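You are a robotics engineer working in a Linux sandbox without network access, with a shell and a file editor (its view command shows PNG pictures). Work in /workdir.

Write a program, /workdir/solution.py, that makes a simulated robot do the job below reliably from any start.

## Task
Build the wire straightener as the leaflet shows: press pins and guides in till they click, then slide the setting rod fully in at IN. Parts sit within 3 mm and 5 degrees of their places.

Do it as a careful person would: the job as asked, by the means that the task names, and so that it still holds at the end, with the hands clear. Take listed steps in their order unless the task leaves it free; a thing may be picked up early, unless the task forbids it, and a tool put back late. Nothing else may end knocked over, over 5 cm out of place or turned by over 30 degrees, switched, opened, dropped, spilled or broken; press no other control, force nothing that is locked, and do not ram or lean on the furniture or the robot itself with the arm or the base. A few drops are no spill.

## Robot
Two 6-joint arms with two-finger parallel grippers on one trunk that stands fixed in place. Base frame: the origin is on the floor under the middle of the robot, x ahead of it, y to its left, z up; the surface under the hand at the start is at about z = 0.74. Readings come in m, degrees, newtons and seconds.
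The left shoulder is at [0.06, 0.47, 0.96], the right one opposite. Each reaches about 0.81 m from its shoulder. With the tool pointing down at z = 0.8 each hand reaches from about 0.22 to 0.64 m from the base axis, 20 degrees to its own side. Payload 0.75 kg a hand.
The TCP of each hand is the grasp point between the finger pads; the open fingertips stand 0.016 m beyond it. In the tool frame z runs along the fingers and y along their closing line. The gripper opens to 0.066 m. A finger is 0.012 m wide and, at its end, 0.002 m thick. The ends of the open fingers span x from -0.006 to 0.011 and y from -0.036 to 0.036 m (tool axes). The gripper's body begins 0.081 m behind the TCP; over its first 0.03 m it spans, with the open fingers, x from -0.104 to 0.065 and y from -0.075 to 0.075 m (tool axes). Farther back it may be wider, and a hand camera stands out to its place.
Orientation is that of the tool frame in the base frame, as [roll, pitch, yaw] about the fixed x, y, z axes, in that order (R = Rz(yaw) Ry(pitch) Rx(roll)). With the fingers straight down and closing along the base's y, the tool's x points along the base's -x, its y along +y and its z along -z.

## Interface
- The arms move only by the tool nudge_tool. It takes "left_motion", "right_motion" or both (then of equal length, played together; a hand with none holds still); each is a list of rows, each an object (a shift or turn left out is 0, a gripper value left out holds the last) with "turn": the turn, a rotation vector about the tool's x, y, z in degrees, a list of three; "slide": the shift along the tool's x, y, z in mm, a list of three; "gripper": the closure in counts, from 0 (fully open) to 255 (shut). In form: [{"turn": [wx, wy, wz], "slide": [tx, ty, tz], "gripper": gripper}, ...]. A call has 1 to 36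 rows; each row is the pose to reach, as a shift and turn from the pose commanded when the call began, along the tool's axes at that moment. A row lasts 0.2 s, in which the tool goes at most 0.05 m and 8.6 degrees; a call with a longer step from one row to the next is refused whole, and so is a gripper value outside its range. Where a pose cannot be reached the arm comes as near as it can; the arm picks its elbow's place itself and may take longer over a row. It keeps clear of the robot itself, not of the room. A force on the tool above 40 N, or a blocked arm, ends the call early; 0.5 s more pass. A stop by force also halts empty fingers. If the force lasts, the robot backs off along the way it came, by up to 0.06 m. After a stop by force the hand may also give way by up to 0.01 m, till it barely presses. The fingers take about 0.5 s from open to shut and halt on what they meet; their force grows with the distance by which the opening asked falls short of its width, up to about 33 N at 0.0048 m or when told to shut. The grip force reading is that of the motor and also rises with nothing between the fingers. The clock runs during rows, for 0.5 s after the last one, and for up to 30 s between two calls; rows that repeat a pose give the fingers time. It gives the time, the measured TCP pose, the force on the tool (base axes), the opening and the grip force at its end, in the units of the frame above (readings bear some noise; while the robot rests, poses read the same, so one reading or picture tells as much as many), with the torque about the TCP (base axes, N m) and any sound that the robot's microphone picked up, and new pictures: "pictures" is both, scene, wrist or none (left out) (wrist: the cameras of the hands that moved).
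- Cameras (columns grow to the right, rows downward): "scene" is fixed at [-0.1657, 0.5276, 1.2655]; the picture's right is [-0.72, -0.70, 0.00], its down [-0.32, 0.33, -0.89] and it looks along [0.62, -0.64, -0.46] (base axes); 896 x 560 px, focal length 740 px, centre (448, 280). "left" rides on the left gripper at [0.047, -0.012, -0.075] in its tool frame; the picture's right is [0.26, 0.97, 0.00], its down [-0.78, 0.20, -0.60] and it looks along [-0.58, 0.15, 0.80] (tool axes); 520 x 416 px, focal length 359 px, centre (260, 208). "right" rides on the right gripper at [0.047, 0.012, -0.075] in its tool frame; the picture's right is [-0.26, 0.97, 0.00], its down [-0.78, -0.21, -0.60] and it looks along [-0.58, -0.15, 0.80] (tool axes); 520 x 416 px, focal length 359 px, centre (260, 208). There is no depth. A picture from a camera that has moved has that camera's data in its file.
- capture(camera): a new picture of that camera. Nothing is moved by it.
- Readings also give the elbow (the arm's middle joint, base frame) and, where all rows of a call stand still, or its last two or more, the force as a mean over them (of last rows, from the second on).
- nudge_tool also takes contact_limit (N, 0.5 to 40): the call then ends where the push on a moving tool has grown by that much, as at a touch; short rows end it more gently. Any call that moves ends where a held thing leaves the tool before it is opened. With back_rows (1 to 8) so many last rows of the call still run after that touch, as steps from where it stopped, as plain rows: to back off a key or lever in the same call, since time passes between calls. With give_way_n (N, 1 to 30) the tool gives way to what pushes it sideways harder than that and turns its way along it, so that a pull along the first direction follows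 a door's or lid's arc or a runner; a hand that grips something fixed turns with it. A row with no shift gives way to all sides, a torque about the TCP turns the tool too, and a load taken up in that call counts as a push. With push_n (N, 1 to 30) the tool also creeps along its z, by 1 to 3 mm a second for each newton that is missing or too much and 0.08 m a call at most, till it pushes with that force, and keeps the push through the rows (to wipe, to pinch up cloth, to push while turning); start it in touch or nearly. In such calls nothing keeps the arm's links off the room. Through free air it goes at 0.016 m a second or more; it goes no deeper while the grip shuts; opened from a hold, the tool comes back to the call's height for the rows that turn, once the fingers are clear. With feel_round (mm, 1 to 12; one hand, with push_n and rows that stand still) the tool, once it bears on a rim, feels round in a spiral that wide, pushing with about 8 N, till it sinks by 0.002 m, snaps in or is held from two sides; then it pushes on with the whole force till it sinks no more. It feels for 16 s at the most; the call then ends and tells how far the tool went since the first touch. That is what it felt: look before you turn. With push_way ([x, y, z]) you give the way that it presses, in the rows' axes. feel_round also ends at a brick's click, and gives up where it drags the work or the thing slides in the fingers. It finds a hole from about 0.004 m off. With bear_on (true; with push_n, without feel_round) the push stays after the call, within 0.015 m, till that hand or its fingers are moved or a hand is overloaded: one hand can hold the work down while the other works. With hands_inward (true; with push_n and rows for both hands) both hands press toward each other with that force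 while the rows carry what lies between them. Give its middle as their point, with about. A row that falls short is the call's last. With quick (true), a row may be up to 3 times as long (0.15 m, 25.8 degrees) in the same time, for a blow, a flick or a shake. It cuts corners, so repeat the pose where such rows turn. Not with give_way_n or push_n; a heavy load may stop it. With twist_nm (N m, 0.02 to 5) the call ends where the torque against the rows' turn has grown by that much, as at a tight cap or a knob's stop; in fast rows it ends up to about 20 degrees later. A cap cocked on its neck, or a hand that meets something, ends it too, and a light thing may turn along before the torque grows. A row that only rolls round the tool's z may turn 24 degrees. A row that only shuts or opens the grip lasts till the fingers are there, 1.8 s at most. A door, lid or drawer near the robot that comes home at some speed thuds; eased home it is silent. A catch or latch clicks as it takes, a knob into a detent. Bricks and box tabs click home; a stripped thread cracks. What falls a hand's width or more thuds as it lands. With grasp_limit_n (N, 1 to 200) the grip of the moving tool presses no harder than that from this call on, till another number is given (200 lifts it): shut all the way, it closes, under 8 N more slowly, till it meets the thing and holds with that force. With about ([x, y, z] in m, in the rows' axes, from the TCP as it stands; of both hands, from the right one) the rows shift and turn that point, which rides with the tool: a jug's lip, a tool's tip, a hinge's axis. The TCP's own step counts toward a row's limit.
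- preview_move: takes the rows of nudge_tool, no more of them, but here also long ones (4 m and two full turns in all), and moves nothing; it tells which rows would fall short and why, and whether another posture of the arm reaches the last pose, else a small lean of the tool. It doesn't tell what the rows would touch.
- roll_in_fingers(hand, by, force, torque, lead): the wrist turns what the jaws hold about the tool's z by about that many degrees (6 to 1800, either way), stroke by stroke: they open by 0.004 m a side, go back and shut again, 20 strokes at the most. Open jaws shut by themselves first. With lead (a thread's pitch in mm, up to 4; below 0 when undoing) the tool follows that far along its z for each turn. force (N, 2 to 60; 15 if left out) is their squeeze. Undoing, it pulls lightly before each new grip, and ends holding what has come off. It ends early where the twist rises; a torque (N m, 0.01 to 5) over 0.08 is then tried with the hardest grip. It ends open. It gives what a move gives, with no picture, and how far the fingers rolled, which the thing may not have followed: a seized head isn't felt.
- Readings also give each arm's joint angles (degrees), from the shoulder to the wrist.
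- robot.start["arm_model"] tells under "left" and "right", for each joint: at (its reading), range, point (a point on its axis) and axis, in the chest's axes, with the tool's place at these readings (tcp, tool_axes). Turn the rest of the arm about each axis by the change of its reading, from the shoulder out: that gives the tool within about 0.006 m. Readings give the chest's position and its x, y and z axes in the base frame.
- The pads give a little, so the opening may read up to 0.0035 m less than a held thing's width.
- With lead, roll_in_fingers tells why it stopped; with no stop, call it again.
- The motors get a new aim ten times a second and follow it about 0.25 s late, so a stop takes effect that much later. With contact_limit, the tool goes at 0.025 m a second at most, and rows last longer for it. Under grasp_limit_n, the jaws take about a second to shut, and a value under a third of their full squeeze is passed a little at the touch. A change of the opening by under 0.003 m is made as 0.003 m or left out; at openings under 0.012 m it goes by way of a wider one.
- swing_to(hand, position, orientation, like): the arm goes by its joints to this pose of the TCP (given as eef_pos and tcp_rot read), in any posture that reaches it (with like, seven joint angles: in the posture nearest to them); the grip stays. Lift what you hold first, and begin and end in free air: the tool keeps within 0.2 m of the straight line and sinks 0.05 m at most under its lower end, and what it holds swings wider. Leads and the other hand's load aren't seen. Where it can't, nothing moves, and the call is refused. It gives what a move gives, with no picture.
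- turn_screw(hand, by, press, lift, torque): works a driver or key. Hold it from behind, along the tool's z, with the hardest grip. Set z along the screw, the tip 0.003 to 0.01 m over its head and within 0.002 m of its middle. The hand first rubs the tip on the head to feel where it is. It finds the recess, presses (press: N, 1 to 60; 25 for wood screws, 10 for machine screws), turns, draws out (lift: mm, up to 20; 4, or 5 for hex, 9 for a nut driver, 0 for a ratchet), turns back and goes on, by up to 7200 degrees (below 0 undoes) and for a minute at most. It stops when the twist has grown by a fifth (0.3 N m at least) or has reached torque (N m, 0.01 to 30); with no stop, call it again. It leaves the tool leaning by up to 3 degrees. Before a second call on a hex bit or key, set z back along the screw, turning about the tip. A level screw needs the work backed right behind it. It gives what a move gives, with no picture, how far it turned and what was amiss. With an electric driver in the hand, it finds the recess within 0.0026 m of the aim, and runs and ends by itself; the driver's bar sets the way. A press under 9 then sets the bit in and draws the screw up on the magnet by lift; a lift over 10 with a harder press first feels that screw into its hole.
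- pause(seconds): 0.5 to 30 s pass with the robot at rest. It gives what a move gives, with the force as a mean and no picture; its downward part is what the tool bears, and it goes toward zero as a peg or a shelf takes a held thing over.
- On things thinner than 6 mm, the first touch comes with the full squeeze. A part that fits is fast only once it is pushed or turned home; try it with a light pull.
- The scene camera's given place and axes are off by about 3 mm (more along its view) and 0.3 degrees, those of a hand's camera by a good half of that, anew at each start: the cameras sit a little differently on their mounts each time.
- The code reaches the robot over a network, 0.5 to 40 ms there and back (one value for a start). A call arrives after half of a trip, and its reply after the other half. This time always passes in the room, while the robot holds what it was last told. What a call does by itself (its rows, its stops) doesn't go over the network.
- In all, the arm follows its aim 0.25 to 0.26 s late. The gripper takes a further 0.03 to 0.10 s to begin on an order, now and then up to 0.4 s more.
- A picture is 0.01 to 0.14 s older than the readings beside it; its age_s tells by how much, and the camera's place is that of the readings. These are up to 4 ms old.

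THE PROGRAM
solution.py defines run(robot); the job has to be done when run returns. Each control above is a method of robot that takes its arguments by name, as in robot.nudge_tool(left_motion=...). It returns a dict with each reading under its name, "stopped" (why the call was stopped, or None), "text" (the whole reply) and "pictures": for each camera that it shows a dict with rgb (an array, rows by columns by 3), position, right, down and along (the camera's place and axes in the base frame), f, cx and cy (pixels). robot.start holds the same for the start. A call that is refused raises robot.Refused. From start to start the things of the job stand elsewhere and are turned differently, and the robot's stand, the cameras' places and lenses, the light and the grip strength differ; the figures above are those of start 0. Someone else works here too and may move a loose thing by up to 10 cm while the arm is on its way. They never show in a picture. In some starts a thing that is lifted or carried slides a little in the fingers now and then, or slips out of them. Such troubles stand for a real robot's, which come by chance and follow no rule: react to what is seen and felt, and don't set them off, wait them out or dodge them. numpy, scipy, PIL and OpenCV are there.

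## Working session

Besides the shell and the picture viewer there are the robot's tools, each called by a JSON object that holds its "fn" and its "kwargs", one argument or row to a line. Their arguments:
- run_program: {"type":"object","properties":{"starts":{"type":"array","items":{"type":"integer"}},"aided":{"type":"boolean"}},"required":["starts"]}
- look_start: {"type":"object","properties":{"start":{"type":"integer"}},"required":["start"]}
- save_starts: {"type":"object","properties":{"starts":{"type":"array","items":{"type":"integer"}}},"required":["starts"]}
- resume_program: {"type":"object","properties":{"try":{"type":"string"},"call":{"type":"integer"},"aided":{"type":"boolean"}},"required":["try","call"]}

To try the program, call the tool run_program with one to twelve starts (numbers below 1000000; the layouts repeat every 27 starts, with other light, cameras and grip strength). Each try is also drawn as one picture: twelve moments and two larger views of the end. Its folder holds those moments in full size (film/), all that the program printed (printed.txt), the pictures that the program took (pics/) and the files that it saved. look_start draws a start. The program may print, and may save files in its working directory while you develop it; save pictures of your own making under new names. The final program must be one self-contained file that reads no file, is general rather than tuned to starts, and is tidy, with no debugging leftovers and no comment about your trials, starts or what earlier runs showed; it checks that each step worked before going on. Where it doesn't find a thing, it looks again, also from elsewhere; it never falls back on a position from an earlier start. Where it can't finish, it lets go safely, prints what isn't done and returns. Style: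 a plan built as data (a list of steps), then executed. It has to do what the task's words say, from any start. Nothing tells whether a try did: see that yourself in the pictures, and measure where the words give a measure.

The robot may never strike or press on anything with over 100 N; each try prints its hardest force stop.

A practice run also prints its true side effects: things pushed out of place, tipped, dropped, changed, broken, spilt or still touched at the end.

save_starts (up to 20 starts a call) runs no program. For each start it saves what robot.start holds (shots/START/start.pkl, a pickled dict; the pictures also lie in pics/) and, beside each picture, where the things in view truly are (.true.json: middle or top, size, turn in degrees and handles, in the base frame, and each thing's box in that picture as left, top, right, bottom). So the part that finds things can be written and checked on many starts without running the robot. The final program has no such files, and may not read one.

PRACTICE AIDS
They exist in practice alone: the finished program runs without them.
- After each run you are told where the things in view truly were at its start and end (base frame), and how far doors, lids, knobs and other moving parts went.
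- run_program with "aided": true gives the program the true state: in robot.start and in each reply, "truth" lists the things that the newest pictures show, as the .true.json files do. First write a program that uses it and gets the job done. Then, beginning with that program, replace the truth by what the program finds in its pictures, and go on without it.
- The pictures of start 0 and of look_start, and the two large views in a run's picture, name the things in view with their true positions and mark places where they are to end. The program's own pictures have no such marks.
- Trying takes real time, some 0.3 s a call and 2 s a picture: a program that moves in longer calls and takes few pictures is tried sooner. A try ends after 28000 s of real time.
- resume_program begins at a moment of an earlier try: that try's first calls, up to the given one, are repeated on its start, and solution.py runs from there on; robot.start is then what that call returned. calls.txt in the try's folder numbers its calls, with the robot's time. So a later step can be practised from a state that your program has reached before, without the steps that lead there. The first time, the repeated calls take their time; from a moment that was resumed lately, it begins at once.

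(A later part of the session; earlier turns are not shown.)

```bash
cd /workdir; cat src/h_find.py; cat src/c_view.py
```

```text
# ------------------------------------------------------------------ finding things

TRUNK = box((-200, 183), (-700, 700), (600, 858))   # the robot keeps its hands out of here
KIT = {ROD: 1, BUSH: 5, GUIDE: 2, ROLLER: 5, PIN: 5}
LYING, LEANING = (1.5, 1.5, 0.3, 0.7, 0.7, 4), (1.5, 1.5, 1.5, 7, 7, 5)   # spreads about a first guess


def best_views(views, point, others, count):
    """The nearest, steepest views that show a point."""
    probes = point + lattice((-8, 8), (-8, 8), (4,))
    views = sorted(views, key=lambda view: length(view.eye - point) / view.focal / (0.6 + unit(view.eye - point)[Z]))
    return list(islice((view for view in views if view.shows(probes, others).sum() >= 3), count))


@cache
def sketch(model, direction):
    """Some of a small model's edges as seen from a direction, and how many each stands for."""
    edges = model.outline(250.0 * unit(np.array(direction, float)))
    thinning = 1 + len(edges) // 40
    return edges[::thinning], thinning


def scan(model, poses, offsets, views, slack):
    """How well the model's edges agree with the views at each pose, shifted by each offset."""
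    total, count = 0.0, 0
    middle = place_of(poses).mean(0)
    for view in views:
        eyes = carry(invert(poses), view.eye[None])[:, 0]
        sketches = [sketch(model, tuple(direction)) for direction in np.rint(6 * unit(eyes))]
        points, tangents = map(np.vstack, zip(*(posed(pose, edges) for pose, (edges, _) in zip(poses, sketches))))
        pixels, normals = (array.astype(np.float32) for array in view.normals(points, tangents))
        shifts = (view.project(middle + offsets) - view.project(middle[None])).astype(np.float32)
        sizes, weights = np.array([(len(edges), thinning) for edges, thinning in sketches]).T
        scores = view.agreement(pixels + shifts[:, None], normals, slack * view.focal / length(view.eye - middle))
        total += np.add.reduceat(scores, np.cumsum(sizes) - sizes, axis=1) * weights
        count += sizes * weights
    return ((total - 0.1 * count) / np.sqrt(count)).T


def painted(seen, model):
    """How much the paints seen in several views are a model's; other foreign ones count a little."""
    worth = np.array([0] + [1.0 if paint in model.paints else 0.0 if paint in ("bench", "blue") else 0.25
                            for paint in PAINTS], np.float32)
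    return worth[seen].sum(0) / ((seen > 0).sum(0, np.float32) + 1.0)


def square(reach, step):
    steps = np.arange(-(reach // step), reach // step + 1) * step
    return lattice(steps, steps, [0])


class Scene:
    """What stands and lies where."""

    def __init__(self, trays):
        self.trays = [Thing(model, pose) for model, pose in zip(TRAYS, trays)]
        self.middle = place_of(trays).mean(0) * [1, 1, 0] + BENCH * UP
        self.station = self.leaflet = self.stand = self.bed = None
        self.loose = []
        self.fitted = {}      # seat -> the part that stands in it
        self.seated = set()   # the seats whose part is at home

    def work(self):
        """The bed with what stands in it."""
        return [self.bed, *self.fitted.values()]

    def things(self):
        known = self.trays + [self.station, self.leaflet, self.stand] + self.work() + self.loose
        return [thing for thing in known if thing is not None]

    def firm(self):
        """The bed with the parts whose place in it is certain."""
        return [self.bed, *(thing for seat, thing in self.fitted.items() if seat in self.seated)]

    def assembly(self):
        return Assembly([Thing(thing.model, invert(self.bed.pose) @ thing.pose) for thing in self.firm()])

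    def put(self, seat, height):
        """Notes how far from home the part in a seat stands; None if it is at home."""
        self.fitted[seat].pose = self.bed.pose @ seat.pose @ shift(z=height or 0.0)
        self.seated = self.seated | {seat} if height is None else self.seated - {seat}

    def move_bed(self, pose):
        """Puts the bed, level on the bench, and its parts at another place on the map."""
        before, self.bed.pose = self.bed.pose, flat_pose(*place_of(pose)[:2], BED_TOP, heading(pose[:3, X]))
        for thing in self.fitted.values():
            thing.pose = self.bed.pose @ invert(before) @ thing.pose

    def forget(self, thing):
        self.loose = [other for other in self.loose if other is not thing]
        self.fitted = {seat: other for seat, other in self.fitted.items() if other is not thing}
        self.seated &= set(self.fitted)

    def solids(self, *without):
        return [solid for thing in self.things() if thing not in without for solid in thing.solids] + [TRUNK]

    def near(self, point, reach, *without):
        return [solid for solid in self.solids(*without) if solid.distance(point) < reach]

    def ground(self, points):
        """The height of the top that a part would lie on at each point."""
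        heights = np.full(points.shape[:-1], BENCH)
        for thing in self.trays + [self.stand, self.bed]:
            if thing is not None:
                top = thing.solids[0].corners[:, Z].max()
                over = thing.solids[0].distance(points * [1, 1, 0] + (top - 1) * UP) < 0
                heights[over] = np.maximum(heights[over], top)
        return heights

    def clearance(self, thing):
        """How far a part is above the top that it would lie on."""
        return carry(thing.pose, thing.model.shape.points)[:, Z].min() - self.ground(thing.place[None])[0]

    def ours(self, points, margin):
        """Which points lie over this station's part of the bench, by a margin."""
        level = points * [1, 1, 0] + BENCH * UP
        x, y, _ = np.moveaxis(carry(invert(self.station.pose), level), -1, 0)
        return ((x > margin) & (x < 500 - margin) & (y < -margin) & (y > -650 + max(margin, 0))
                & (self.leaflet.solids[0].distance(level) > max(margin, 3.0)))

    def find_furniture(self, model, views, offset, reach, yaws):
        """The bench or the leaflet, which stand somewhere about the trays."""
        poses, offsets = flat_pose(*(self.middle + offset), yaws), square(reach, 5.0)
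        others = self.solids()
        scores = np.zeros((len(poses), len(offsets)))
        for view in views:
            edges = sighted(model, poses[len(poses) // 2], view, others)[::2]
            for score, pose in zip(scores, poses):
                points, tangents = posed(pose, edges)
                score += view.agreement(view.project(points + offsets[:, None]),
                                        view.normals(points, tangents)[1], 6.0).sum(-1)
        i, j = np.unravel_index(scores.argmax(), scores.shape)
        found = fit(model, moved(poses[i], offsets[j]), views, (4, 4, 0, 0, 0, 1), others, draws=300)
        return Thing(model, found.pose) if found.support > 0.4 else None

    def find_block(self, model, views, z, looks=None):
        """The bed or the rod's stand, by its paint and by its outline, or that of `looks`."""
        plan = Plan(self.middle[X] + np.array([-170, 170]), self.middle[Y] + np.array([-260, 260]), 4.0, 110.0)
        corners = model.solids[0].corners
        points = plan.points(z + corners[:, Z].max())
        share = painted(np.array([view.paint_at(points) for view in views]), model)
        for tray in self.trays:
            share[tray.solids[0].distance(points * [1, 1, 0] + (BENCH + 8) * UP) < 4] = 0.0
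        half = corners.max(0)
        inside = lattice(np.linspace(-1, 1, 15) * (half[X] - 4), np.linspace(-1, 1, 5) * (half[Y] - 4), [0])
        around = rectangle(0, 0, 0, half[X] + 7, half[Y] + 7, 14)[:, :3]
        weights = np.concatenate([np.ones(len(inside)), -np.ones(len(around))])
        _, (x, y, yaw) = plan.match(share, np.vstack([inside, around]), np.arange(0.0, 180.0, 3.0), weights)
        others = self.near(np.array([x, y, BENCH]), 150.0, self.stand, *self.work())
        views = best_views(views, np.array([x, y, BED_TOP + 10]), others, 6)
        found = max((fit(looks or model, flat_pose(x, y, z, yaw + turned), views, (4, 4, 0, 0, 0, 2), others, draws=400)
                     for turned in (0, 180)), key=lambda found: found.merit)
        return Thing(model, found.pose) if found.support > 0.4 else None

    def find_rod(self, views):
        """Looks for the rod in the forks of its stand."""
        views = best_views(views, self.stand.place + 30.0 * UP, (), 8)
        found = max((fit(ROD, self.stand.pose @ flat_pose(0, 0, 30, yaw) @ shift(x=96) @ turn(Y, 90), views,
                         (6, 0.5, 0.3, 0, 0.1, 0.3), self.stand.solids, self.stand.pose, 300) for yaw in (0, 180)),
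                    key=lambda found: found.merit)
        handle = painted(np.array([view.paint_at(carry(found.pose, ROD.core)) for view in views]), ROD)
        if found.support > ROD.support and handle.mean() > 0.4:
            self.loose.append(Thing(ROD, found.pose))

    def refind_bed(self, views):
        """Looks for the bed with its parts, first where it was; tells whether it was seen."""
        others = self.solids(*self.firm())
        found = fit(self.assembly(), self.bed.pose, best_views(views, self.bed.place + 30.0 * UP, others, 4),
                    (6, 6, 0.5, 0.1, 0.1, 3), others, draws=1500)
        log('  refind bed', untwist(invert(self.bed.pose) @ found.pose), '%.2f %d' % (found.support, found.count))  #DBG
        bed = found if found.support > 0.5 else self.find_block(BED, views, BED_TOP, self.assembly())
        if bed:
            self.move_bed(bed.pose)
        return bed is not None

    def weed(self, views):
        """Strikes loose parts off the map that the pictures show not to be there."""
        for thing in self.loose:
            others = self.near(thing.place, 120.0, thing)
            found = fit(thing.model, thing.pose, best_views(views, thing.place, others, 3), LYING, others, draws=120)
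            if found.count > 60 and found.support < thing.model.support - 0.12:
                log('  weeded', thing.model.name, thing.place, '%.2f %d' % (found.support, found.count))  #DBG
                self.forget(thing)

    def missing(self, model):
        return max(0, KIT[model] - sum(thing.model is model for thing in self.things()))


class Search:
    """Finds missing parts in the colours that nothing on the map accounts for."""

    def __init__(self, scene, views, middle, reach, hunch=0.0):
        """Searches within `reach` of the middle, which itself has the promise `hunch` whatever its colours."""
        self.scene, self.views = scene, views
        plan = Plan(middle[X] + np.array([-1, 1]) * min(reach, 280), middle[Y] + np.array([-reach, reach]), 3.0, 0)
        self.floor = plan.points(0.0)
        self.floor[..., Z] = scene.ground(self.floor)
        self.points = self.floor + np.array([6.0, 15.0, 26.0])[:, None, None, None] * UP
        self.open = scene.ours(self.floor, -5.0)
        self.hunches = np.maximum(hunch * (length((self.floor - middle)[..., :2]) < 25.0),
                                  0.22 * (self.floor[..., Z] == BED_TOP))
        self.seen = np.array([view.paint_at(self.points) for view in views])
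        for view, seen in zip(views, self.seen):
            foreign = seen > PAINT_NUMBERS["blue"]
            behind = self.behind(view, self.points[foreign])
            seen[foreign] *= scene.ours(behind, 2.0) & ~scene.bed.solids[0].hides(view.eye, behind, 1.5)
        for thing in scene.things():
            if thing.model in KIT:
                self.account_for(thing)

    @staticmethod
    def behind(view, points):
        """Where the rays through points meet the bench."""
        return view.eye + (points - view.eye) * (BENCH - view.eye[Z]) / (points - view.eye)[:, Z:]

    def account_for(self, thing):
        for solid in thing.solids:
            self.open &= solid.distance(self.floor * [1, 1, 0] + solid.centre[Z] * UP) > 4.0
            near = length(self.floor - solid.centre) < solid.radius + 45.0
            for view, seen in zip(self.views, self.seen):
                foreign = near & (seen > PAINT_NUMBERS["blue"])
                if foreign.any():
                    seen[foreign] *= ~solid.hides(view.eye, self.behind(view, self.points[foreign]), 2.5)

    def promise(self, model):
        """How much each place looks like a kind of part."""
        share = np.max([blur(layer, 1.2) for layer in painted(self.seen, model)], 0)
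        return np.maximum(share, self.hunches) * self.open

    def identify(self, models, point, leaning):
        """The kind and pose of a part near a point that best explain the pictures."""
        others = self.scene.near(point, 70.0)
        views, offsets = best_views(self.views, point, others, 5), square(15, 3.0)
        grounds = np.unique(self.scene.ground(point + square(24, 8.0)))
        guesses = []
        for model in models if views else ():
            step = np.degrees(4.0 / max(length(model.shape.points).max(), 15.0))
            for (height, tilt, roll, period), ground in product(model.leanings if leaning else model.rests, grounds):
                yaws = np.linspace(0, period, int(np.ceil(period / step)), endpoint=False)
                poses = flat_pose(point[X], point[Y], ground + height, yaws) @ turn(Y, tilt) @ turn(Z, roll)
                scores = scan(model, poses, offsets, views[:3], 2.0)
                i, j = np.unravel_index(scores.argmax(), scores.shape)
                guesses.append((scores[i, j], model, moved(poses[i], offsets[j])))
        guesses.sort(key=lambda guess: -guess[0])
        best = None, Fit(None, 0.0, 0)
        for score, model, pose in guesses[:3 + leaning]:
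            if score > max(0.8 * guesses[0][0], 1.0):
                found = fit_part(model, pose, views, LEANING if leaning else LYING, others, draws=120 + 200 * leaning)
                colour = painted(np.array([view.paint_at(carry(found.pose, model.core)) for view in views]), model)
                if found.count > 60 and colour.mean() > 0.2 and found.merit > best[1].merit:
                    best = model, found
        return best

    def adopt(self, model, pose):
        rivals = [solid for thing in self.scene.things() if thing.model in KIT for solid in thing.solids]
        if self.scene.missing(model) > 0 and all(solid.distance(place_of(pose)) > 3.0 for solid in rivals):
            self.scene.loose.append(Thing(model, pose))
            self.account_for(self.scene.loose[-1])
            return True
        return False

    def run(self, patience=40):
        """Puts what it finds on the map, trying the most promising places first."""
        doubtful, promises = [], {}
        while len(doubtful) < patience:
            promises = promises or {model: self.promise(model) for model in KIT if self.scene.missing(model)}
            if not promises:
                break
            promise = np.max(list(promises.values()), 0) * self.open
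            cell = np.unravel_index(promise.argmax(), promise.shape)
            if promise[cell] < 0.2:
                break
            point = self.floor[cell] + 10.0 * UP
            self.open &= length(self.floor - self.floor[cell]) > 14.0
            models = [model for model in promises if promises[model][cell] > 0.6 * promise[cell]]
            model, found = self.identify(models, point, False)
            if promise[cell] > 0.55 and (model is None or found.support < model.support + 0.15):
                other, leaning = self.identify(models, point, True)
                if leaning.support > found.support + 0.07:
                    model, found = other, leaning
            log('   search',point,'%.2f'%promise[cell],model and model.name,'%.2f %d'%(found.support,found.count))  #DBG
            if model and found.support > model.support + 0.05 and self.adopt(model, found.pose):
                promises = {}
            else:
                doubtful.append((model, found))
        for model, found in sorted(doubtful, key=lambda pair: -pair[1].merit):
            if model and found.support > model.support:
                self.adopt(model, found.pose)

# ------------------------------------------------------------------ pictures

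# Colours against that of the bench: warmth, greenness and the spreads of both.
PAINTS = {"bench": (0.0, 0.0, 0.06, 0.014), "blue": (-0.62, -0.048, 0.11, 0.016),
          "orange": (0.75, -0.14, 0.28, 0.026), "bronze": (0.5, -0.075, 0.25, 0.03),
          "brass": (0.35, 0.05, 0.25, 0.026), "plain": (-0.27, -0.02, 0.12, 0.02),
          "red": (1.0, -0.6, 0.4, 0.2)}
PAINT_NUMBERS = {paint: number for number, paint in enumerate(PAINTS, 1)}


def sample(image, pixels):
    """Bilinear samples of an image; zero outside it."""
    count = pixels.size // 2
    flat = np.zeros((count + 1024 - count % 1024, 2), np.float32)
    flat[:count] = pixels.reshape(-1, 2)
    values = cv2.remap(image, flat.reshape(-1, 1024, 2), None, cv2.INTER_LINEAR)
    return values.reshape(len(flat), -1)[:count].reshape(pixels.shape[:-1] + image.shape[2:])


def blur(image, sigma):
    return cv2.GaussianBlur(image, (0, 0), sigma)


def grain(tones):
    """Edges as vectors at twice their angle, about one long whatever their contrast."""
    across, down = (cv2.Sobel(tones, -1, *order, scale=0.125) for order in ((1, 0), (0, 1)))
    xx, yy, xy = (cv2.transform(a * b, np.ones((1, 3))) for a, b in
                  ((across, across), (down, down), (across, down)))
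    scale = 0.5 * (xx + yy) + 0.5 * cv2.dilate(xx + yy, np.ones((3, 3), np.uint8)) + 0.02 ** 2
    return cv2.merge([(xx - yy) / scale, 2 * xy / scale])


class View:
    """One picture with its camera and with what stood in its way."""

    def __init__(self, picture, pose, arm=None):
        self.rgb = np.ascontiguousarray(picture["rgb"])
        self.focal = float(picture["f"])
        self.centre = np.array([picture["cx"], picture["cy"]]) - 0.5
        self.size = np.array(self.rgb.shape[1::-1])
        self.pose = pose
        self.arm = arm
        self.joints = None if arm is None else arm.joints.copy()
        self.blockers = []
        self.tint = np.zeros(2)

    @property
    def eye(self):
        return place_of(self.pose)

    def shifted(self, correction):
        """The same picture with its camera moved."""
        view = copy(self)
        view.pose, view.blockers = correction @ self.pose, [solid.at(correction) for solid in self.blockers]
        return view

    def project(self, points, pose=None):
        local = carry(invert(self.pose if pose is None else pose), points)
        return local[..., :2] / np.maximum(local[..., 2:], 1.0) * self.focal + self.centre

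    def shows(self, points, others=(), border=3):
        """Which points lie in the picture with nothing in front of them."""
        pixels = self.project(points)
        seen = ((pixels > border) & (pixels < self.size - 1 - border)).all(-1)
        if not seen.any():
            return seen
        middle = points[seen].mean(0)
        extent = length(points[seen] - middle).max()
        ray = self.eye - middle
        for solids, grow in ((self.blockers, 0.7), (others, -0.3)):
            for solid in solids:
                along = np.clip((solid.centre - middle) @ ray / (ray @ ray), 0, 1)
                if length(solid.centre - middle - along * ray) < solid.radius + extent + 1:
                    seen[seen] = ~solid.hides(self.eye, points[seen], grow)
        return seen

    def normals(self, points, tangents, pose=None):
        """Pixels of edge points and the directions across the edge there."""
        pixels = self.project(points, pose)
        along = unit(self.project(points + 0.1 * tangents, pose) - pixels)
        return pixels, np.stack([along[..., 1], -along[..., 0]], -1)

    @cached_property
    def marks(self):
        """How much each pixel looks like a thin white line on blue."""
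        smooth = blur(self.rgb.astype(np.float32), 0.8)
        ground = cv2.morphologyEx(smooth, cv2.MORPH_OPEN, np.ones((7, 7), np.uint8))
        blue = (ground[..., 2] + 5) > 1.15 * (ground[..., 0] + 5)
        return np.minimum(np.log((smooth[..., 0] + 8) / (ground[..., 0] + 8)), 0.8) * blue

    @cached_property
    def tones(self):
        """Brightness and two colour contrasts, which shade changes little."""
        red, green, blue = cv2.split(cv2.log(blur(self.rgb.astype(np.float32), 0.7) + 20.0))
        return cv2.merge([(red + green + blue) / 3, blur(2 * (red - blue), 0.6), blur(2 * green - red - blue, 0.6)])

    @cached_property
    def hues(self):
        """Warmth and greenness at half size."""
        red, green, blue = cv2.split(cv2.log(cv2.pyrDown(self.rgb.astype(np.float32)) + 6.0))
        return cv2.merge([red - blue, green - 0.6 * red - 0.4 * blue])

    @cached_property
    def paints(self):
        """The number of the likeliest paint at half size; zero where the robot is in the way."""
        table = np.array(list(PAINTS.values()), np.float32)
        misfit = ((self.hues - self.tint.astype(np.float32))[:, :, None] - table[:, :2]) / table[:, 2:]
        paints = 1 + (3 * np.log1p((misfit ** 2).sum(-1) / 4) + np.log(table[:, 2:].prod(-1))).argmin(-1)
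        rows, columns = np.mgrid[4:self.size[1]:8, 4:self.size[0]:8]
        rays = np.stack([columns - self.centre[0], rows - self.centre[1], 0 * rows + self.focal], -1)
        ends = carry(self.pose, 1000.0 * unit(rays.reshape(-1, 3)))
        hidden = np.any([solid.hides(self.eye, ends, 1.0) for solid in self.blockers], 0)
        hidden = cv2.resize(hidden.reshape(rows.shape).astype(np.uint8), paints.shape[::-1])
        return (paints * (hidden == 0)).astype(np.uint8)

    def paint_at(self, points):
        return sample(self.paints, np.rint(self.project(points) / 2))

    @cached_property
    def grains(self):
        """The picture's edges at full, half and quarter size."""
        half = cv2.pyrDown(self.tones)
        return [grain(blur(self.tones, 0.6)), grain(half), grain(cv2.pyrDown(half))]

    def agreement(self, pixels, normals, slack=0.0):
        """How well the picture's edges run across these normals, within `slack` pixels or so."""
        level = int(slack > 2.0) + int(slack > 4.0)
        seen, wanted = sample(self.grains[level], pixels / 2 ** level), doubled(normals)
        return seen[..., 0] * wanted[..., 0] + seen[..., 1] * wanted[..., 1]

    def edge_search(self, pixels, normals, reach):
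        """Offsets to the clearest edge near each pixel, and how well it runs as expected."""
        offsets = np.arange(-reach - 0.5, reach + 0.6, 0.5)
        places = pixels[:, None] + offsets[:, None] * normals[:, None]
        tones = sample(self.tones, places + 0.5 * normals[:, None]) - sample(self.tones, places - 0.5 * normals[:, None])
        offset, height = crest(length(tones), offsets, np.exp(-0.8 * (offsets / reach) ** 2))
        return offset, (height > 0) * self.agreement(pixels + offset[:, None] * normals, normals)

    def forget(self):
        """Frees the images derived from the picture."""
        for name in ("marks", "tones", "grains", "hues", "paints"):
            self.__dict__.pop(name, None)


class Plan:
    """A level grid over the bench, with a border so that patterns may reach past its ends."""

    def __init__(self, xs, ys, step, border):
        self.step, self.border = step, int(border / step) + 1
        margin = self.border * step
        self.xs, self.ys = (np.arange(low - margin, high + margin, step) for low, high in (xs, ys))

    def points(self, z):
        return lattice(self.xs, self.ys, [z]).reshape(len(self.xs), len(self.ys), 3)

    def match(self, image, pattern, yaws, weights=None):
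        """The best mean that a flat pattern of points collects from an image, and its (x, y, yaw)."""
        weights = np.ones(len(pattern)) if weights is None else weights
        rows, columns = np.array(image.shape) - 2 * self.border
        best = (-np.inf, None)
        for yaw in yaws:
            cells = np.rint(carry(turn(Z, yaw), pattern[:, :3])[:, :2] / self.step).astype(int)
            total = np.zeros((rows, columns), np.float32)
            for (i, j), weight in zip(cells + self.border, weights / len(pattern)):
                cv2.scaleAdd(image[i:i + rows, j:j + columns], weight, total, total)
            i, j = np.unravel_index(total.argmax(), total.shape)
            if total[i, j] > best[0]:
                best = (total[i, j], (self.xs[i + self.border], self.ys[j + self.border], yaw))
        return best


def doubled(directions):
    """Unit vectors at twice the angle, which are the same for opposite directions."""
    x, y = directions[..., 0], directions[..., 1]
    return np.stack([x * x - y * y, 2 * x * y], -1)


def crest(profiles, offsets, liking=None):
    """Place and height of the highest crest in each profile; height zero where there is none."""
    inner = profiles[:, 1:-1]
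    crests = np.where((inner >= profiles[:, :-2]) & (inner > profiles[:, 2:]), inner, 0.0)
    best = (crests if liking is None else crests * liking[1:-1]).argmax(1)
    rows = np.arange(len(profiles))
    before, top, after = (profiles[rows, best + k] for k in range(3))
    between = 0.5 * (before - after) / np.minimum(before - 2 * top + after, -1e-9)
    return offsets[best + 1] + np.clip(between, -1, 1) * (offsets[1] - offsets[0]), crests[rows, best]


def circle(x, y, z, radius, count):
    """Points and tangents of a level circle."""
    angle = (np.arange(count) + 0.5) * 2 * np.pi / count
    cos, sin, zero = np.cos(angle), np.sin(angle), np.zeros(count)
    return np.stack([x + radius * cos, y + radius * sin, z + zero, -sin, cos, zero], -1)


def line(a, b, count):
    """Points and tangents of a straight edge, clear of its ends."""
    a, b = np.array(a, float), np.array(b, float)
    points = a + (np.arange(count)[:, None] + 0.7) / (count + 0.4) * (b - a)
    return np.hstack([points, np.tile(unit(b - a), (count, 1))])


def rectangle(x, y, z, half_x, half_y, step):
    corners = [(x + i * half_x, y + j * half_y, z) for i, j in ((1, 1), (-1, 1), (-1, -1), (1, -1))]
    return np.vstack([line(a, b, max(2, round(length(np.subtract(a, b)) / step)))
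                      for a, b in zip(corners, corners[1:] + corners[:1])])


def posed(pose, edges):
    """Points and tangents of edges, carried by a pose."""
    return carry(pose, edges[:, :3]), edges[:, 3:6] @ np.swapaxes(pose[..., :3, :3], -1, -2)
```

```bash
cd /workdir; ls runs | tail -20; cat dev/sm.py dev/mv.sh dev/lg.sh dev/vw.py dev/p1.py; python dev/sm.py 021
```

```text
019_start13
019_start25
019_start40
019_start52
019_start7
020_start13
020_start2
020_start20
020_start25
020_start4
020_start5
020_start6
020_start7
020_start9
021_start13
021_start2
021_start25
021_start4
021_start5
021_start7
import sys,glob,re
# one token per move: part, hand, landings, outcome
for d in sorted(glob.glob('/workdir/runs/%s*'%sys.argv[1]),key=lambda s:int(s.split('start')[-1])):
    out=[]; k=0
    for l in open(d+'/log.txt'):
        w=l.split()
        if not w: continue
        if w[0]=='MOVE': k+=1; out.append('\n  ' *0+' %d:%s%s%s@%s'%(k,'R' if w[1]=='rod' else w[1][0],w[2][0].upper(),'' if 'final' in l else '>',w[-1]))
        elif w[0]=='HAUL': k+=1; out.append(' %d:HAUL'%k)
        elif w[0]=='LANDED': out.append('.')
        elif w[0]=='SUNK': out.append('s%.0f'%float(w[1]))
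        elif w[0]=='PRESSED': out.append('P')
        elif 'heard: snap' in l: out.append('*')
        elif 'heard: pop' in l: out.append('(pop)')
        elif '[heard:' in l: out.append('(%s)'%l.split('heard:')[1].strip(' ]\n'))
        elif w[0]=='SETBACK': out.append('!<%s>'%('Missing' if w[1]=='Missing' else ' '.join(w[2:])[:38].replace('the ','')))
        elif w[0] in('GAVE','Traceback','END'): out.append(' '+l.strip())
    print(d.split('/')[-1],''.join(out))
#!/bin/bash
# mv.sh RUN n [exclude]: the log of the n-th move
awk -v n=$2 '/^MOVE|^HAUL/{k++} k==n{print}' /workdir/runs/$1/log.txt | grep -vE "${3:-track|settle}" | sed -E 's/\[ +/[/g; s/  +/ /g; s/\. /.0 /g' | awk '/^ #/{printf "%s",$1; next} /^ (aim|sink|bear|track|settle)/{ if($1==p){$1=""; printf " |%s",$0} else {p=$1; printf "\n%s",$0}; next} {p=""; printf "\n%s ",$0}' | cut -c1-${4:-420}; echo
#!/bin/bash
# lg.sh RUN [pattern]
grep -E "${2:-MOVE|SUNK|PRESSED|LANDED|ASTRAY|GAVE|CHECK|SETBACK|STOPPED|heard|Error|REVIEW|HAUL|hauled|END|weeded|ROD}" /workdir/runs/$1/log.txt | sed -E 's/; the commanded pose is now the measured one//; s/\[ +/[/g; s/  +/ /g' | cut -c1-150
from mp import *
import harness,lib
def rec(run,n): return pickle.load(open(sorted(glob.glob('/workdir/runs/%s*'%run))[0]+'/ov/%04d.pkl'%n,'rb'))
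def getview(run,n):
    tag,jpg,uv,ok,c,d=rec(run,n); v=View(dict(rgb=cv2.imdecode(jpg,1)[...,::-1],f=d['f'],cx=d['c'][0]+.5,cy=d['c'][1]+.5),d['cam'])
    v.blockers=[Solid(a.astype(float),b.astype(float)) for a,b in d['blockers']]; v.joints=d['joints']; v.d=d; return v
def builder(run,call):
    P=pickle.load(open(sorted(glob.glob('/workdir/runs/%s*'%run))[0]+'/points.pkl','rb')); d=P[max(k for k in P if k<=call)]
    b=Builder(FakeRobot(pickle.load(open(d['origin'],'rb'))['start'])); harness.restore(lib,b,d); return b
from mp import *
import sys
def way_ok(b,arm,goal,opening,load=None):
    if np.isnan(goal).any(): return False
    q0=arm.joints.copy(); ob=b.obstacles(arm); arm.opening=opening; ok=route(arm,goal,ob,load) is not None
    if not ok: pickle.dump((arm.hand,q0,goal,ob,opening,load,arm.errors),open('../dbg/route_%d.pkl'%(time.time()*1000%1e8),'wb'))
    arm.joints=goal.copy(); return ok
posts=[]; lib.LOG.append(lambda *a:posts.append(a[0].split()) if 'post' in a[0] else 0)
def sim(k):
    b,_=loadmap(k,False,Builder); sc=b.scene; pl=b.planner; out=[]; t0=time.time(); b.done.add(PLAN[0]); n=Counter()
    def do(m,seat):
        arm=m.arm; tool=m.thing.pose@m.approach; o=b.other(arm); s=''
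        if abs(o.joints-PARKED).max()>5 and not way_ok(b,o,PARKED,o.opening): s+='!park'
        arm.opening=min(OPEN,m.width+24)
        if not way_ok(b,arm,b.standoff(arm,tool),arm.opening): s+='!to'
        sc.forget(m.thing); b.hold=h=Hold(arm,Thing(m.thing.model,m.held),m.width); arm.opening=m.width; arm.joints=arm.joints_for(moved(tool,LIFT*UP))
        try:
            if m.stop is None: b.face(pl.way_into(seat),seat.lift); g=sc.bed.pose@seat.pose@shift(z=seat.way[-1] if seat is WIRE_PATH else seat.depth); hh=18; end=sc.bed.pose@seat.pose
            else: b.face([(m.stop,)]); g=end=m.stop; hh=LIFT
            if not way_ok(b,arm,arm.joints_for(moved(h.tool_for(g),hh*UP)),m.width,h.shape): s+='!carry'
            if m.stop is None:
                def tr(a,g,**k): a.joints=g.copy(); return 1
                b.travel=tr; b.rig.grip=lambda *a:None; o.opening=OPEN; P=sc.bed.pose@seat.pose; del posts[:]
                if seat is WIRE_PATH:
                    b.watch_rod(sc.bed.pose[:3,Y]); r1=unit((place_of(invert(P)@o.camera()))[:2]); b.watch_rod(np.cross(sc.bed.pose[:3,0],place_of(o.camera())-sc.bed.place)); s+='<%.0f>'%angle_between(r1,place_of(invert(P)@o.camera())[:2])
                else:
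                    last=h.tool_for(P@shift(z=seat.way[0])); b.post(o,carry(g@shift(z=5.),seat.model.core[::3]),[*arm.joints_for(np.array([moved(h.tool_for(g),5*UP),last])),b.standoff(arm,moved(last,10*UP))],lambda r:length(np.cross(r,unit(place_of(h.tool_for(g)@arm.lens()-g)))))
                s+='!post' if parked(o) else '' if float(posts[0][2])*float(posts[0][4])>.45 else '[%s %s %s]'%tuple(posts[0][2:7:2])
            arm.opening=m.width+12; arm.joints=b.standoff(arm,moved(h.tool_for(end),10*UP))
        except Setback as e: s+='!face'; end=m.stop if m.stop is not None else sc.bed.pose@seat.pose
        if not parked(o) and not way_ok(b,o,PARKED,OPEN): s+='!unpost'
        b.hold=None; t=Thing(m.thing.model,end)
        out.append('%s%s%s%.0f/%.0f%s'%(t.model.name[:2] if t.model is ROD else t.model.name[0],arm.hand[0].upper(),('' if m.stop is None else '>')+'*'*(pl.least==NO),angle_between(tool[:3,2],-UP),m.worth,s))
        if m.stop is None:
            sc.fitted[seat]=t; sc.seated.add(seat)
            if t.model in(PIN,GUIDE):
                t.pose=moved(end,seat.way[0]*UP)
                try:
                    a,T,_=pl.presser(t); out[-1]+='p%s%.0f'%(a.hand[0],angle_between(T[:3,2],-UP))
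                    if a is not arm: way_ok(b,arm,PARKED,arm.opening)
                    a.opening=36.
                    if not way_ok(b,a,b.standoff(a,T),36.): out[-1]+='!pr'
                except Setback: out[-1]+='!press'
                t.pose=end
        else: sc.loose.append(t)
    while b.pending(PLAN):
        step,goal=b.pending(PLAN)[0]; n[goal]+=1
        try:
            if n[goal]>12: raise Setback('loop')
            if step.action is Builder.confirm: b.done.add(goal); continue
            if goal is PLAN[1]:
                m=pl.clearing()
                if m: out.append('clear:'); do(m,None)
                else: b.done.add(goal)
                continue
            if goal.model in(GUIDE,ROD):
                pl.least=MAKESHIFT; out.append('(%.1f)'%max(w.max() for w in pl.seatings(goal).values()))
                h=pl.awkward(goal) and pl.haul()
                if h: sc.move_bed(h[1][-1]); out.append('H%s%.0f'%(h[0].arm.hand[0],heading(sc.bed.pose[:3,0]))); continue
            do(pl.plan(goal),goal)
        except Setback as s:
            out.append('!!%s!!'%(s.args[0],)); b.done.add(goal)
            if isinstance(goal,Seat):
                L=[t for t in sc.loose if t.model is goal.model]; L and sc.forget(L[0]); sc.fitted[goal]=Thing(goal.model,sc.bed.pose@goal.pose)
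    print(k,'%.0fs'%(time.time()-t0),sum('>' in o for o in out),' '.join(out),flush=True)
if __name__=='__main__':
    if 'rod' in sys.argv: sys.argv.remove('rod'); del PLAN[2:5]; Planner.awkward=lambda *a:False
    for k in list(map(int,sys.argv[1:])) or maps(): sim(k)
021_start2  1:bR@74.s4 2:bR@147.s4 3:bL@192.s4 4:bL@253.s4 5:bL@300..s4 6:rL@354.....s2!<roller does not go in> 7:rR@507.s15 8:rL@556....s0.s0!<roller does not go in> 9:rL@675.s0.s0.s-0.s0.!<roller does not go in> 10:rL@830!<fingers do not get to roller> 11:rL@884.s14 12:rL@939.s0.s0...!<roller does not go in> 13:rR@1062.s14 14:rL@1114.s14 15:rL@1171.s0..s0..s0!<roller does not go in> 16:rR@1307!<roller has slid in fingers>!<Missing> 17:rR@1375.s16 18:pR@1427.s21*P 19:pR@1501.s27*P 20:pR@1571.s20*P 21:pR@1649.s23*P 22:pR>@1721 23:pR@1760.s20*P 24:gR@1837.s8*P 25:gR>@1908 26:gR@1944.s8*P 27:RL@2016(pop)P*P END cpu 328 sim 2144 calls 1540
021_start4  1:bR@65.s4 2:bR@143.s4 3:bR@180.s4 4:bL>@217 5:bR@248.s4 6:bL@293.s4 7:rR@346.s15 8:rR@402.s16 9:rL@449.s15 10:rL>@494 11:rR@522.s15 12:rL@565..s14 13:pR@628.s20*P 14:pR@713.s21*P 15:pR@782.s25*P 16:pR@852.s20*P 17:pR@929.s22*P 18:HAUL!<bed is not where it was> 19:HAUL!<bed is not where it was> 20:gR>@1098!<guide lies otherwise than thought> 21:gR>@1161 22:gR@1194.s7*P 23:gR>@1284 24:gR@1309.s6*P 25:RR>@1385(thud, thud)!<Missing>!<Missing>!<Missing>!<Missing>!<no grip takes a rod to its seat>!<no grip takes a rod to its seat>!<no grip takes a rod to its seat>!<no grip takes a rod to its seat> GAVE UP END cpu 437 sim 2009 calls 1108
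021_start5  1:bR@71.s4 2:bR@156..s4 3:bR@216.s4 4:bR@258.s4 5:bR@308.s4 6:rR@355.s15 7:rR@403.s16 8:rR@449.s16 9:rR@499.s14 10:rL>@541!<roller has slid in fingers> 11:rL>@607 12:rR@639.s16 13:pR@688.s20*P 14:pR@764..s20*P 15:pR@838.s21*P 16:pR@910..s24*P 17:pR>@1009 18:pR@1043.s1.s19*P 19:HAUL 20:gR@1164.s9*P 21:gR>@1236!<guide lies otherwise than thought> 22:gR>@1267!<guide lies otherwise than thought> 23:gR>@1305 24:gL@1341!<stopped in row 5 (left hand): held> 25:gL@1388.s6P!<guide was not heard to go home>PP!<stopped in row 1 (right hand): for>P!<stopped in row 2 (right hand): for>P*P 26:RL@1690!<right arm fell short> 27:HAUL 28:RL@1787(pop)!<no free way for left arm>!<no free way for left arm>!<no free way for left arm>!<no free way for left arm> GAVE UP END cpu 264 sim 1890 calls 1233
021_start7  1:bL@63.s4 2:bL@138.s4 3:bL@184.s4 4:bL@225.s4 5:bL@268!<Missing> 6:bL>@302 7:bL@346.s4 8:rL@393.s15 9:rL@444.s16 10:rL@500.s15 11:rL@547.s15 12:rL@592.s16 13:pL@643.s20*P 14:pL@708.s20*P 15:pL@778(thud, thud)!<stopped in row 5 (left hand): held>!<Missing> 16:pR>@898 17:pL@930.s20*P 18:pR>@1010 19:pL@1041.s20*P!<Missing> 20:pL>@1120!<Missing>!<no grip takes a pin to its seat>!<no grip takes a pin to its seat>!<no grip takes a pin to its seat>!<no grip takes a pin to its seat> GAVE UP END cpu 224 sim 1254 calls 705
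021_start13  1:bR@63.s4 2:bL@136.s4 3:bL@190.s5 4:bL@244.s4 5:bL@291.s4 6:rR@328.s16 7:rL@382.s14 8:rL@437.s14 9:rL@484.s15 10:rL@528.s16 11:pR@578.s20*P 12:pR@650.s20*P 13:pR@722.s20*P 14:pR@803.s21*P 15:pR@876.s20*P 16:gR@952.s7*P 17:gR>@1025 18:gL@1064.s1.s6*P 19:RL@1170 END cpu 172 sim 1239 calls 820
021_start25  1:bR@61.s5 2:bL@129.s4 3:bL@174.s5 4:bR@218.s4 5:bR>@262 6:bL@292.s4 7:rL@336.s15 8:rL@386.s14 9:rL@431..s15 10:rL@498.s15 11:rL@545.s15 12:pR@603.s20*P 13:pR@684.s20*P 14:pR@770!<pin has slid in fingers> 15:pL@842.s24*P 16:pR@913.s20*P 17:pR@987.s20*P 18:gR>@1063 19:gR@1092.s8*P 20:gR>@1160 21:gL@1189.....!<guide does not go in> 22:gL@1352.s7*P 23:RL@1419 END cpu 215 sim 1478 calls 1031
```

```bash
cd /workdir; f=$(ls -d runs/021_start13*); awk '/MOVE rod/{p=1} p' $f/log.txt | grep -v "#" | cut -c1-190 | head -120
```

```text
MOVE rod left [341.4  87.1 769.8] final worth 19.0 tilt 18 t 1170
  refit rod [0.  1.2 0.1] 0.81 113
    track [-0.6 -0.7 -0.7] [-0.1  0.   0.   0.2 -0.1 -0.2] [0.1, -1.5, 2.9]
    track [ 0.5 -1.3 -0.2] [-0.1  0.1 -0.1  0.1 -0.2 -0. ] [-2.7, 4.7, 2.2]
    track [-0.1  0.4  0.5] [-0.1  0.   0.   0.1 -0.3  0.2] [-2.8, 3.5, 3.2]
    settle [-0.1  0.4  0.5]
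  gripped 11.4 of 13.0 from 33.0 [-0.1  0.4  0.5]
  gauge [ 0.   0.1  1.4 -0.   1.3 -0.1] 0.80 0.84 44
  gauge [ 0.   0.2 -0.1 -0.   0.1 -0.2] 0.80 0.80 44
  post across 2.71 shown 1.00 at 230 room 40 of 134
  bed [-0.3 -1.8 -0.8  0.3 -0.1 -0.1] 0.70 207
  post across 1.75 shown 1.00 at 290 room 37 of 136
  bed [-0.8 -0.4 -0.2  0.3  0.1  0. ] 0.76 457
  gauge [-0.3 -1.6 -2.1  0.1  0.4  0.1] 0.65 0.67 147
  ROD [209.9  19.5   0.6] tip [-31.9   4.   19.4] handle [-209.9    3.5   21.4] bed [492.3   4.6] -84.83 [-3.7, 1.6, 1.5]
    track [-1.2  1.2 -1.4] [-0.1  0.   0.2  0.2 -0.  -0.4] [0.7, -0.6, 2.0]
  bed [ 0.3  0.4 -0.3  0.2  0.1  0.1] 0.72 462
  gauge [-1.  -0.6 -0.   0.1 -0.7  0.3] 0.74 0.73 144
  ROD [202.6   3.8   0.5] tip [-24.6   0.8   3.6] handle [-202.6    1.     1.9] bed [492.7   4.4] -84.74 [0.7, -0.6, 2.0]
    track [-0.9  0.3 -1.9] [-0.1  0.2  0.2  0.3 -0.1 -0.6] [-6.7, 2.8, 2.1]
  bed [ 0.1  0.  -0.3  0.2  0.1  0.1] 0.73 461
  gauge [-0.  -0.4  0.  -0.  -0.  -0. ] 0.73 0.73 144
  ROD [191.7   2.    0.1] tip [-13.7   0.9   1.8] handle [-191.7    0.7    2. ] bed [492.8   4.3] -84.65 [-6.7, 2.8, 2.1]
    track [ 1.8 -0.7 -1.2] [ 0.   0.3  0.   0.3 -0.1 -0.4] [-5.9, 3.4, 1.7]
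  bed [-0.   0.  -0.1  0.2  0.3 -0.1] 0.73 461
  gauge [-0.2  0.1  0.1 -0.   0.  -0.1] 0.72 0.72 145
  ROD [185.9   1.1   0. ] tip [-7.9 -0.8  0.7] handle [-185.9   -0.8    0.7] bed [492.8   4.3] -84.70 [-5.9, 3.4, 1.7]
    settle [ 1.6 -0.9 -1.1]
    settle [-0.6 -0.4 -0.7]
    track [-0.3 -0.4 -1.9] [ 0.   0.5 -0.   0.3 -0.3 -0.2] [-3.8, 1.7, 1.5]
    track [ 2.8  0.8 -0.5] [ 0.3  0.5 -0.1  0.2 -0.3 -0. ] [-7.1, 2.1, 1.9]
    track [-0.9 -2.1 -0.1] [ 0.1  0.5 -0.3  0.3 -0.2 -0.3] [-6.0, 2.1, 1.6]
  bed [ 0.2  0.  -0.2  0.2  0.1 -0.1] 0.75 462
  gauge [ 0.5  0.5 -0.1 -0.1  0.1 -0.3] 0.75 0.75 134
  ROD [167.8   0.8   0.6] tip [10.2 -0.3 -0.7] handle [-167.8   -1.9    0.5] bed [492.8   4.1] -84.77 [-6.0, 2.1, 1.6]
  bed [-0.   0.1 -0.5  0.3  0.1  0. ] 0.75 461
  ROD [167.8   0.8   0.6] tip [10.2 -0.4 -0.7] handle [-167.8   -1.9    0.5] bed [492.9   4.1] -84.74 [-6.0, 2.1, 1.6]
    track [-0.1  1.6  3. ] [ 0.1  0.2 -0.   0.3 -0.1 -0.1] [-7.1, 2.3, 1.3]
    track [-0.4 -1.1 -1.1] [ 0.   0.4 -0.4  0.3  0.1 -0.2] [-6.4, 1.9, 0.5]
  bed [-0.1 -0.1 -0.   0.3  0.1 -0. ] 0.73 454
  ROD [137.6   1.4   0.3] tip [40.4  0.1  1.5] handle [-137.6   -0.8    1.3] bed [492.8   4.3] -84.74 [-6.4, 1.9, 0.5]
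    track [0.7 0.4 1.6] [ 0.1  0.2 -0.2  0.3 -0.  -0. ] [-7.4, 3.0, 2.4]
    track [ 0.2 -0.2 -0.4] [ 0.1  0.3 -0.3  0.2  0.   0. ] [-7.3, 2.7, 1.3]
  bed [ 0.2 -0.3  0.   0.1 -0.2  0. ] 0.72 453
  ROD [108.1   0.5   0.1] tip [69.9  0.   0.6] handle [-108.1    0.3    0.3] bed [492.5   4. ] -84.71 [-7.3, 2.7, 1.3]
    track [-0.8  0.5  0.8] [ 0.1  0.1  0.   0.2 -0.2  0.2] [-8.3, 3.8, 2.9]
    track [-1.1 -0.  -0. ] [ 0.  -0.1  0.3  0.2 -0.5 -0.1] [-7.4, 3.5, 1.5]
  bed [-0.3  0.4  0.5  0.4 -0.1 -0.1] 0.72 444
  ROD [76.8  0.2  0.3] tip [101.2   0.4  -0.1] handle [-76.8  -0.6   0.3] bed [492.9   4.3] -84.79 [-7.4, 3.5, 1.5]
    track [ 1.  -0.8  0.2] [ 0.1  0.1  0.   0.1 -0.3 -0. ] [-8.5, 4.6, 2.4]
    track [ 0.8 -0.3  0.1] [ 0.1  0.1 -0.2 -0.1 -0.2  0.2] [-9.6, 5.8, 4.6]
  bed [ 0.3 -0.1  0.2  0.4 -0.1  0. ] 0.71 443
  ROD [47.8  0.2  0.2] tip [130.2  -0.3   0.4] handle [-47.8  -0.2  -0.2] bed [492.9   4. ] -84.75 [-9.6, 5.8, 4.6]
    track [ 0.1 -0.2 -0.3] [ 0.1  0.2 -0.3 -0.  -0.1  0.3] [-9.8, 5.7, 3.8]
    track [-1.2  0.  -0.2] [ 0.1  0.1 -0.1  0.  -0.2  0.3] [-11.5, 7.9, 4.6]
  bed [-0.2 -0.2  0.4  0.6 -0.  -0.1] 0.71 442
  ROD [16.5  0.5  0.1] tip [161.5  -0.2   0.6] handle [-16.5   0.    0.5] bed [492.7   4.2] -84.88 [-11.5, 7.9, 4.6]
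    track [ 0.3 -0.2 -1. ] [ 0.   0.2 -0.1  0.3 -0.3  0. ] [-12.7, 8.2, 3.0]
    track [ 2.6 -0.3 -1.6] [ 0.1  0.5 -0.4  0.4 -0.3 -0. ] [-13.2, 10.3, 4.7]
  bed [ 0.1  0.   0.4  0.6 -0.   0. ] 0.72 444
  ROD [13.   0.7  0.4] tip [165.    0.2  -0.3] handle [-13.   -0.1   0.8] bed [492.7   4.1] -84.86 [-13.2, 10.3, 4.7]
    track [-0.9 -0.1 -0.2] [ 0.1  0.5 -0.5  0.4 -0.1 -0.1] [-12.9, 9.7, 8.3]
    track [ 2.1 -0.1 -1.4] [ 0.2  0.5 -0.5  0.4 -0.4  0. ] [-15.1, 13.1, 10.5]
  bed [0.1 0.2 0.3 0.6 0.1 0.1] 0.72 443
  ROD [0.1 0.7 0.2] tip [177.9  -0.4   0.1] handle [-0.1  0.1  0.7] bed [492.9   4. ] -84.74 [-15.1, 13.1, 10.5]
  bed [-1.   1.2  0.2 -0.3 -0.3  0.2] 0.64 510
  bed [ 0.7 -1.1  0.3  0.4 -0.2 -0.4] 0.73 446
  CHECK rod [0.1 0.3 0.1] 0.75 137 2
POINT c818 t1232  done 18
END cpu 172 sim 1239 calls 820
```

```bash
cd /workdir; for s in 2 5; do f=runs/021_start$s; grep -v "#" $f/log.txt | grep -E "ROD|track|heard|CHECK|SETB" | grep -B14 -A5 "heard: pop" | sed -E 's/\[ +/[/g; s/  +/ /g' | cut -c1-170; echo; done; grep -l "heard: pop" runs/*/log.txt; cat dev/mp.py; cat dev/zo.py
```

```text
 ROD [137.5 1.7 0.2] tip [40.5 -0.7 -1.5] handle [-137.5 -1.4 -1.3] bed [491.1 -55. ] -89.84 [-5.6, 4.8, 1.3]
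 track [0.5 -0.9 0. ] [0.4 0.4 -0.5 0.1 -0.2 -0.1] [-5.6, 6.1, 1.4]
 track [0.9 -1. 0.8] [0.4 0.4 -0.5 0.1 -0.2 -0.2] [-6.2, 5.7, 2.3]
 ROD [108.1 1.5 0.1] tip [69.9 -0.6 -1.4] handle [-108.1 -0.9 -1.1] bed [491.3 -54.9] -89.82 [-6.2, 5.7, 2.3]
 track [0.5 -0.2 1.3] [0.4 0.3 -0.5 0.1 -0.1 0.1] [-5.9, 5.9, 2.2]
 track [-0. -1.1 0.9] [0.4 0.2 -0.5 0. -0.1 0.1] [-7.4, 5.2, 1.2]
 ROD [78.1 1.4 0. ] tip [99.9 -1. -1. ] handle [-78.1 -0.8 -1.1] bed [491.1 -55.2] -89.85 [-7.4, 5.2, 1.2]
 track [1. -1.2 -0. ] [0.4 0.3 -0.5 0. -0. 0.1] [-6.8, 5.8, 1.1]
 track [1.6 -0.6 0.2] [0.5 0.4 -0.5 -0.1 0.1 0.1] [-7.4, 6.6, 2.7]
 ROD [49.7 1. 0.2] tip [128.3 -0.3 -0.7] handle [-49.7 -0.9 -0.7] bed [491.2 -55.3] -89.97 [-7.4, 6.6, 2.7]
 track [3.1 -0.8 -0.2] [0.6 0.5 -0.5 -0.1 0.5 0.2] [-6.5, 7.6, 3.9]
 track [5.4 -0.6 -0.1] [0.8 0.5 -0.5 -0. 0.5 0.3] [-6.9, 9.2, 5.5]
 ROD [25. 1.5 0.4] tip [152.9 0.3 -2.5] handle [-25. -0.3 -1.3] bed [490.9 -55.4] -90.03 [-6.9, 9.2, 5.5]
 track [2.3 -0.9 -0.1] [0.8 0.5 -0.5 0.2 0.2 -0.1] [-7.3, 8.0, 2.6]
 [heard: pop]
 track [7.4 -0.1 -1.1] [1. 0.5 -0.5 0.3 -0.1 0.1] [-11.1, 14.4, 10.0]
 ROD [17.6 1.1 0.7] tip [160.4 0.2 -3.1] handle [-17.6 -0.2 -0.7] bed [491.1 -55.5] -90.04 [-11.1, 14.4, 10.0]
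 track [3.5 -0.1 -0.2] [1. 0.5 -0.5 0.2 -0.4 0.4] [-0.4, 2.9, 7.9]
 track [-1.2 -1.3 0.3] [0.9 0.5 -0.5 0. -0.2 0.3] [-4.4, 6.6, 1.7]
 ROD [8.5 1.3 0.4] tip [169.4 -0.5 0.8] handle [-8.5 -1.4 -0.2] bed [491. -55.3] -90.20 [-4.4, 6.6, 1.7]

 ROD [142. 0.2 0.3] tip [36. 0.1 0. ] handle [-142. -0.1 1.1] bed [536.3 -127.8] -94.87 [-8.4, 4.4, 1.0]
 track [1.6 -1.6 0.9] [0.2 0.1 -0.3 0.7 0.1 -0.9] [-7.2, 5.5, 2.4]
 track [1.4 -1.1 1.7] [0.2 -0. -0.4 0.4 0.3 -0.8] [-7.0, 6.5, 2.0]
 ROD [112.7 1.9 0.2] tip [65.3 0.3 -1.7] handle [-112.7 -0. -2.3] bed [536.1 -127.7] -94.83 [-7.0, 6.5, 2.0]
 track [0.4 -1. 1.7] [0.2 -0.2 -0.4 0.4 0.4 -0.8] [-7.6, 5.7, 3.0]
 track [-0.1 -0.3 1.3] [0.2 -0.3 -0.2 0.4 0.2 -0.7] [-8.1, 7.3, 2.6]
 ROD [82.2 1.4 0.2] tip [95.8 -0.5 -1.5] handle [-82.2 0.1 -1.3] bed [536.2 -127.8] -94.81 [-8.1, 7.3, 2.6]
 track [1.3 0.1 0.2] [0.2 -0.4 -0.1 0.5 0. -0.6] [-8.5, 7.3, 1.6]
 track [2.5 0.2 -0.1] [0.4 -0.3 -0.2 0.3 0. -0.3] [-8.8, 9.9, 2.1]
 ROD [54.6 0.7 0.1] tip [123.4 0.5 -0.7] handle [-54.6 0.2 -0.6] bed [536.1 -127.8] -94.92 [-8.8, 9.9, 2.1]
 track [0. 0.1 0.4] [0.4 -0.5 0.1 0.2 -0.3 -0.4] [-9.3, 9.4, 2.3]
 track [-1.6 -0.1 -0. ] [0.3 -0.5 0.5 0.4 -0.6 -0.6] [-10.1, 10.1, 3.4]
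 ROD [23.4 0.5 0.2] tip [154.6 -0.5 0. ] handle [-23.4 -0.2 0.5] bed [536.3 -128.1] -94.81 [-10.1, 10.1, 3.4]
 track [-0.8 -0.3 -0.1] [0.3 -0.5 0.4 0.4 -0.6 -0.6] [-5.6, 6.4, 2.1]
 [heard: pop]
 track [3.5 0.9 -1.3] [0.5 -0.3 0.2 0.2 -0.7 -0.3] [-17.4, 20.2, 8.5]
 ROD [13.8 0.6 0.2] tip [164.2 0.2 -0.3] handle [-13.8 0.6 0.3] bed [536.6 -128.2] -94.78 [-17.4, 20.2, 8.5]
 track [0.7 1.1 -0.1] [0.6 -0.3 0.2 0.1 -0.7 -0.1] [-12.0, 12.2, 6.0]
 track [-0.9 0.5 0. ] [0.5 -0.2 0. 0.1 -0.3 0. ] [-10.5, 12.3, 4.5]
 ROD [-3.3 0.5 0.2] tip [181.3 0.2 1. ] handle [3.3 -0.2 0.5] bed [536.7 -128.2] -95.09 [-10.5, 12.3, 4.5]

runs/019_start40/log.txt
runs/019_start52/log.txt
runs/019_start7/log.txt
runs/021_start2/log.txt
runs/021_start5/log.txt
from m1 import *
import lib
MODELS={m.name:m for m in list(KIT)+[STATION,LEAFLET,STAND,BED]}
def scene_of(L):
    sc=Scene(np.array([P for n,P in L if n=='tray']))
    for n,P in L:
        if n in('station','leaflet','stand','bed'): setattr(sc,n,Thing(MODELS[n],P))
        elif n!='tray': sc.loose.append(Thing(MODELS[n],P))
    return sc
def maps():
    out={}
    for f in sorted(glob.glob('/workdir/runs/*/map.pkl')): out.setdefault(int(f.split('start')[1].split('/')[0])%27,f)
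    for s in STARTS: out.setdefault(s,None)
    return dict(sorted(out.items()))
def loadmap(k,views=True,cls=None):
    f=maps()[k] if isinstance(k,int) else k
    if f is None:
        rig,c,V,truth=load(k); e=(cls or Explorer)(rig.robot); e.scene=scene_of(pickle.load(open(f'../dbg/map_{k}.pkl','rb')))
        for a,b in zip(e.arms,rig.arms): a.errors=b.errors; a.joints=PARKED.copy()
        import f1; f1.tint(V,e.scene.middle); return e,V
    d=pickle.load(open(f,'rb')); e=(cls or Explorer)(FakeRobot(d['start'])); e.scene=scene_of(d['things']); V=[]
    for a,er in zip(e.arms,d['errors']): a.errors=er; a.joints=PARKED.copy()
    for i,q,P,png,fo,ce,bl in d['views'] if views else ():
        v=View(dict(rgb=cv2.imdecode(png,1),f=fo,cx=ce[0]+.5,cy=ce[1]+.5),P,None if i is None else e.arms[i]); v.joints=q; v.blockers=[Solid(*b) for b in bl]; v.tint=d['tints'][2 if i is None else i]; V.append(v)
    return e,V
def ov2(view,model,pose,r,s,others=()):
    im=overlay(view,Model('',[],drawn(line((0,0,0),(0,0,.1),1),-UP)),pose,r,s); e=sighted(model,pose,view,others); uv,n=view.normals(*posed(pose,e)); off,cl=view.edge_search(uv,n,1.5); c=view.project(place_of(pose)[None])[0]
    for p,g in zip((uv-c+r)*s,(cl>.25)&(abs(off)<1)): cv2.circle(im,(int(round(p[0])),int(round(p[1]))),1,(0,255,0) if g else (255,0,255),-1)
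    return im
import sys,pickle,cv2,numpy as np,glob
# zo.py RUN:n:r ... plain zooms
ims=[]; S=520
for a in sys.argv[1:]:
    run,n,r=a.split(':'); r=int(r); d=sorted(glob.glob('/workdir/runs/%s*'%run))[0]; tag,jpg,uv,ok,c=pickle.load(open(d+"/ov/%04d.pkl"%int(n),"rb"))[:5]; im=cv2.imdecode(jpg,1)
    s=S/2/r; im=cv2.warpAffine(im,np.array([[s,0,(r-c[0])*s],[0,s,(r-c[1])*s]]),(S,S),flags=cv2.INTER_CUBIC); cv2.putText(im,a,(3,15),0,.55,(0,255,255),2); ims.append(im)
k=min(3,len(ims)); ims+=[ims[0]*0]*(-len(ims)%k); cv2.imwrite('/workdir/dbg/a.png',np.vstack([np.hstack(ims[i:i+k]) for i in range(0,len(ims),k)]))
```

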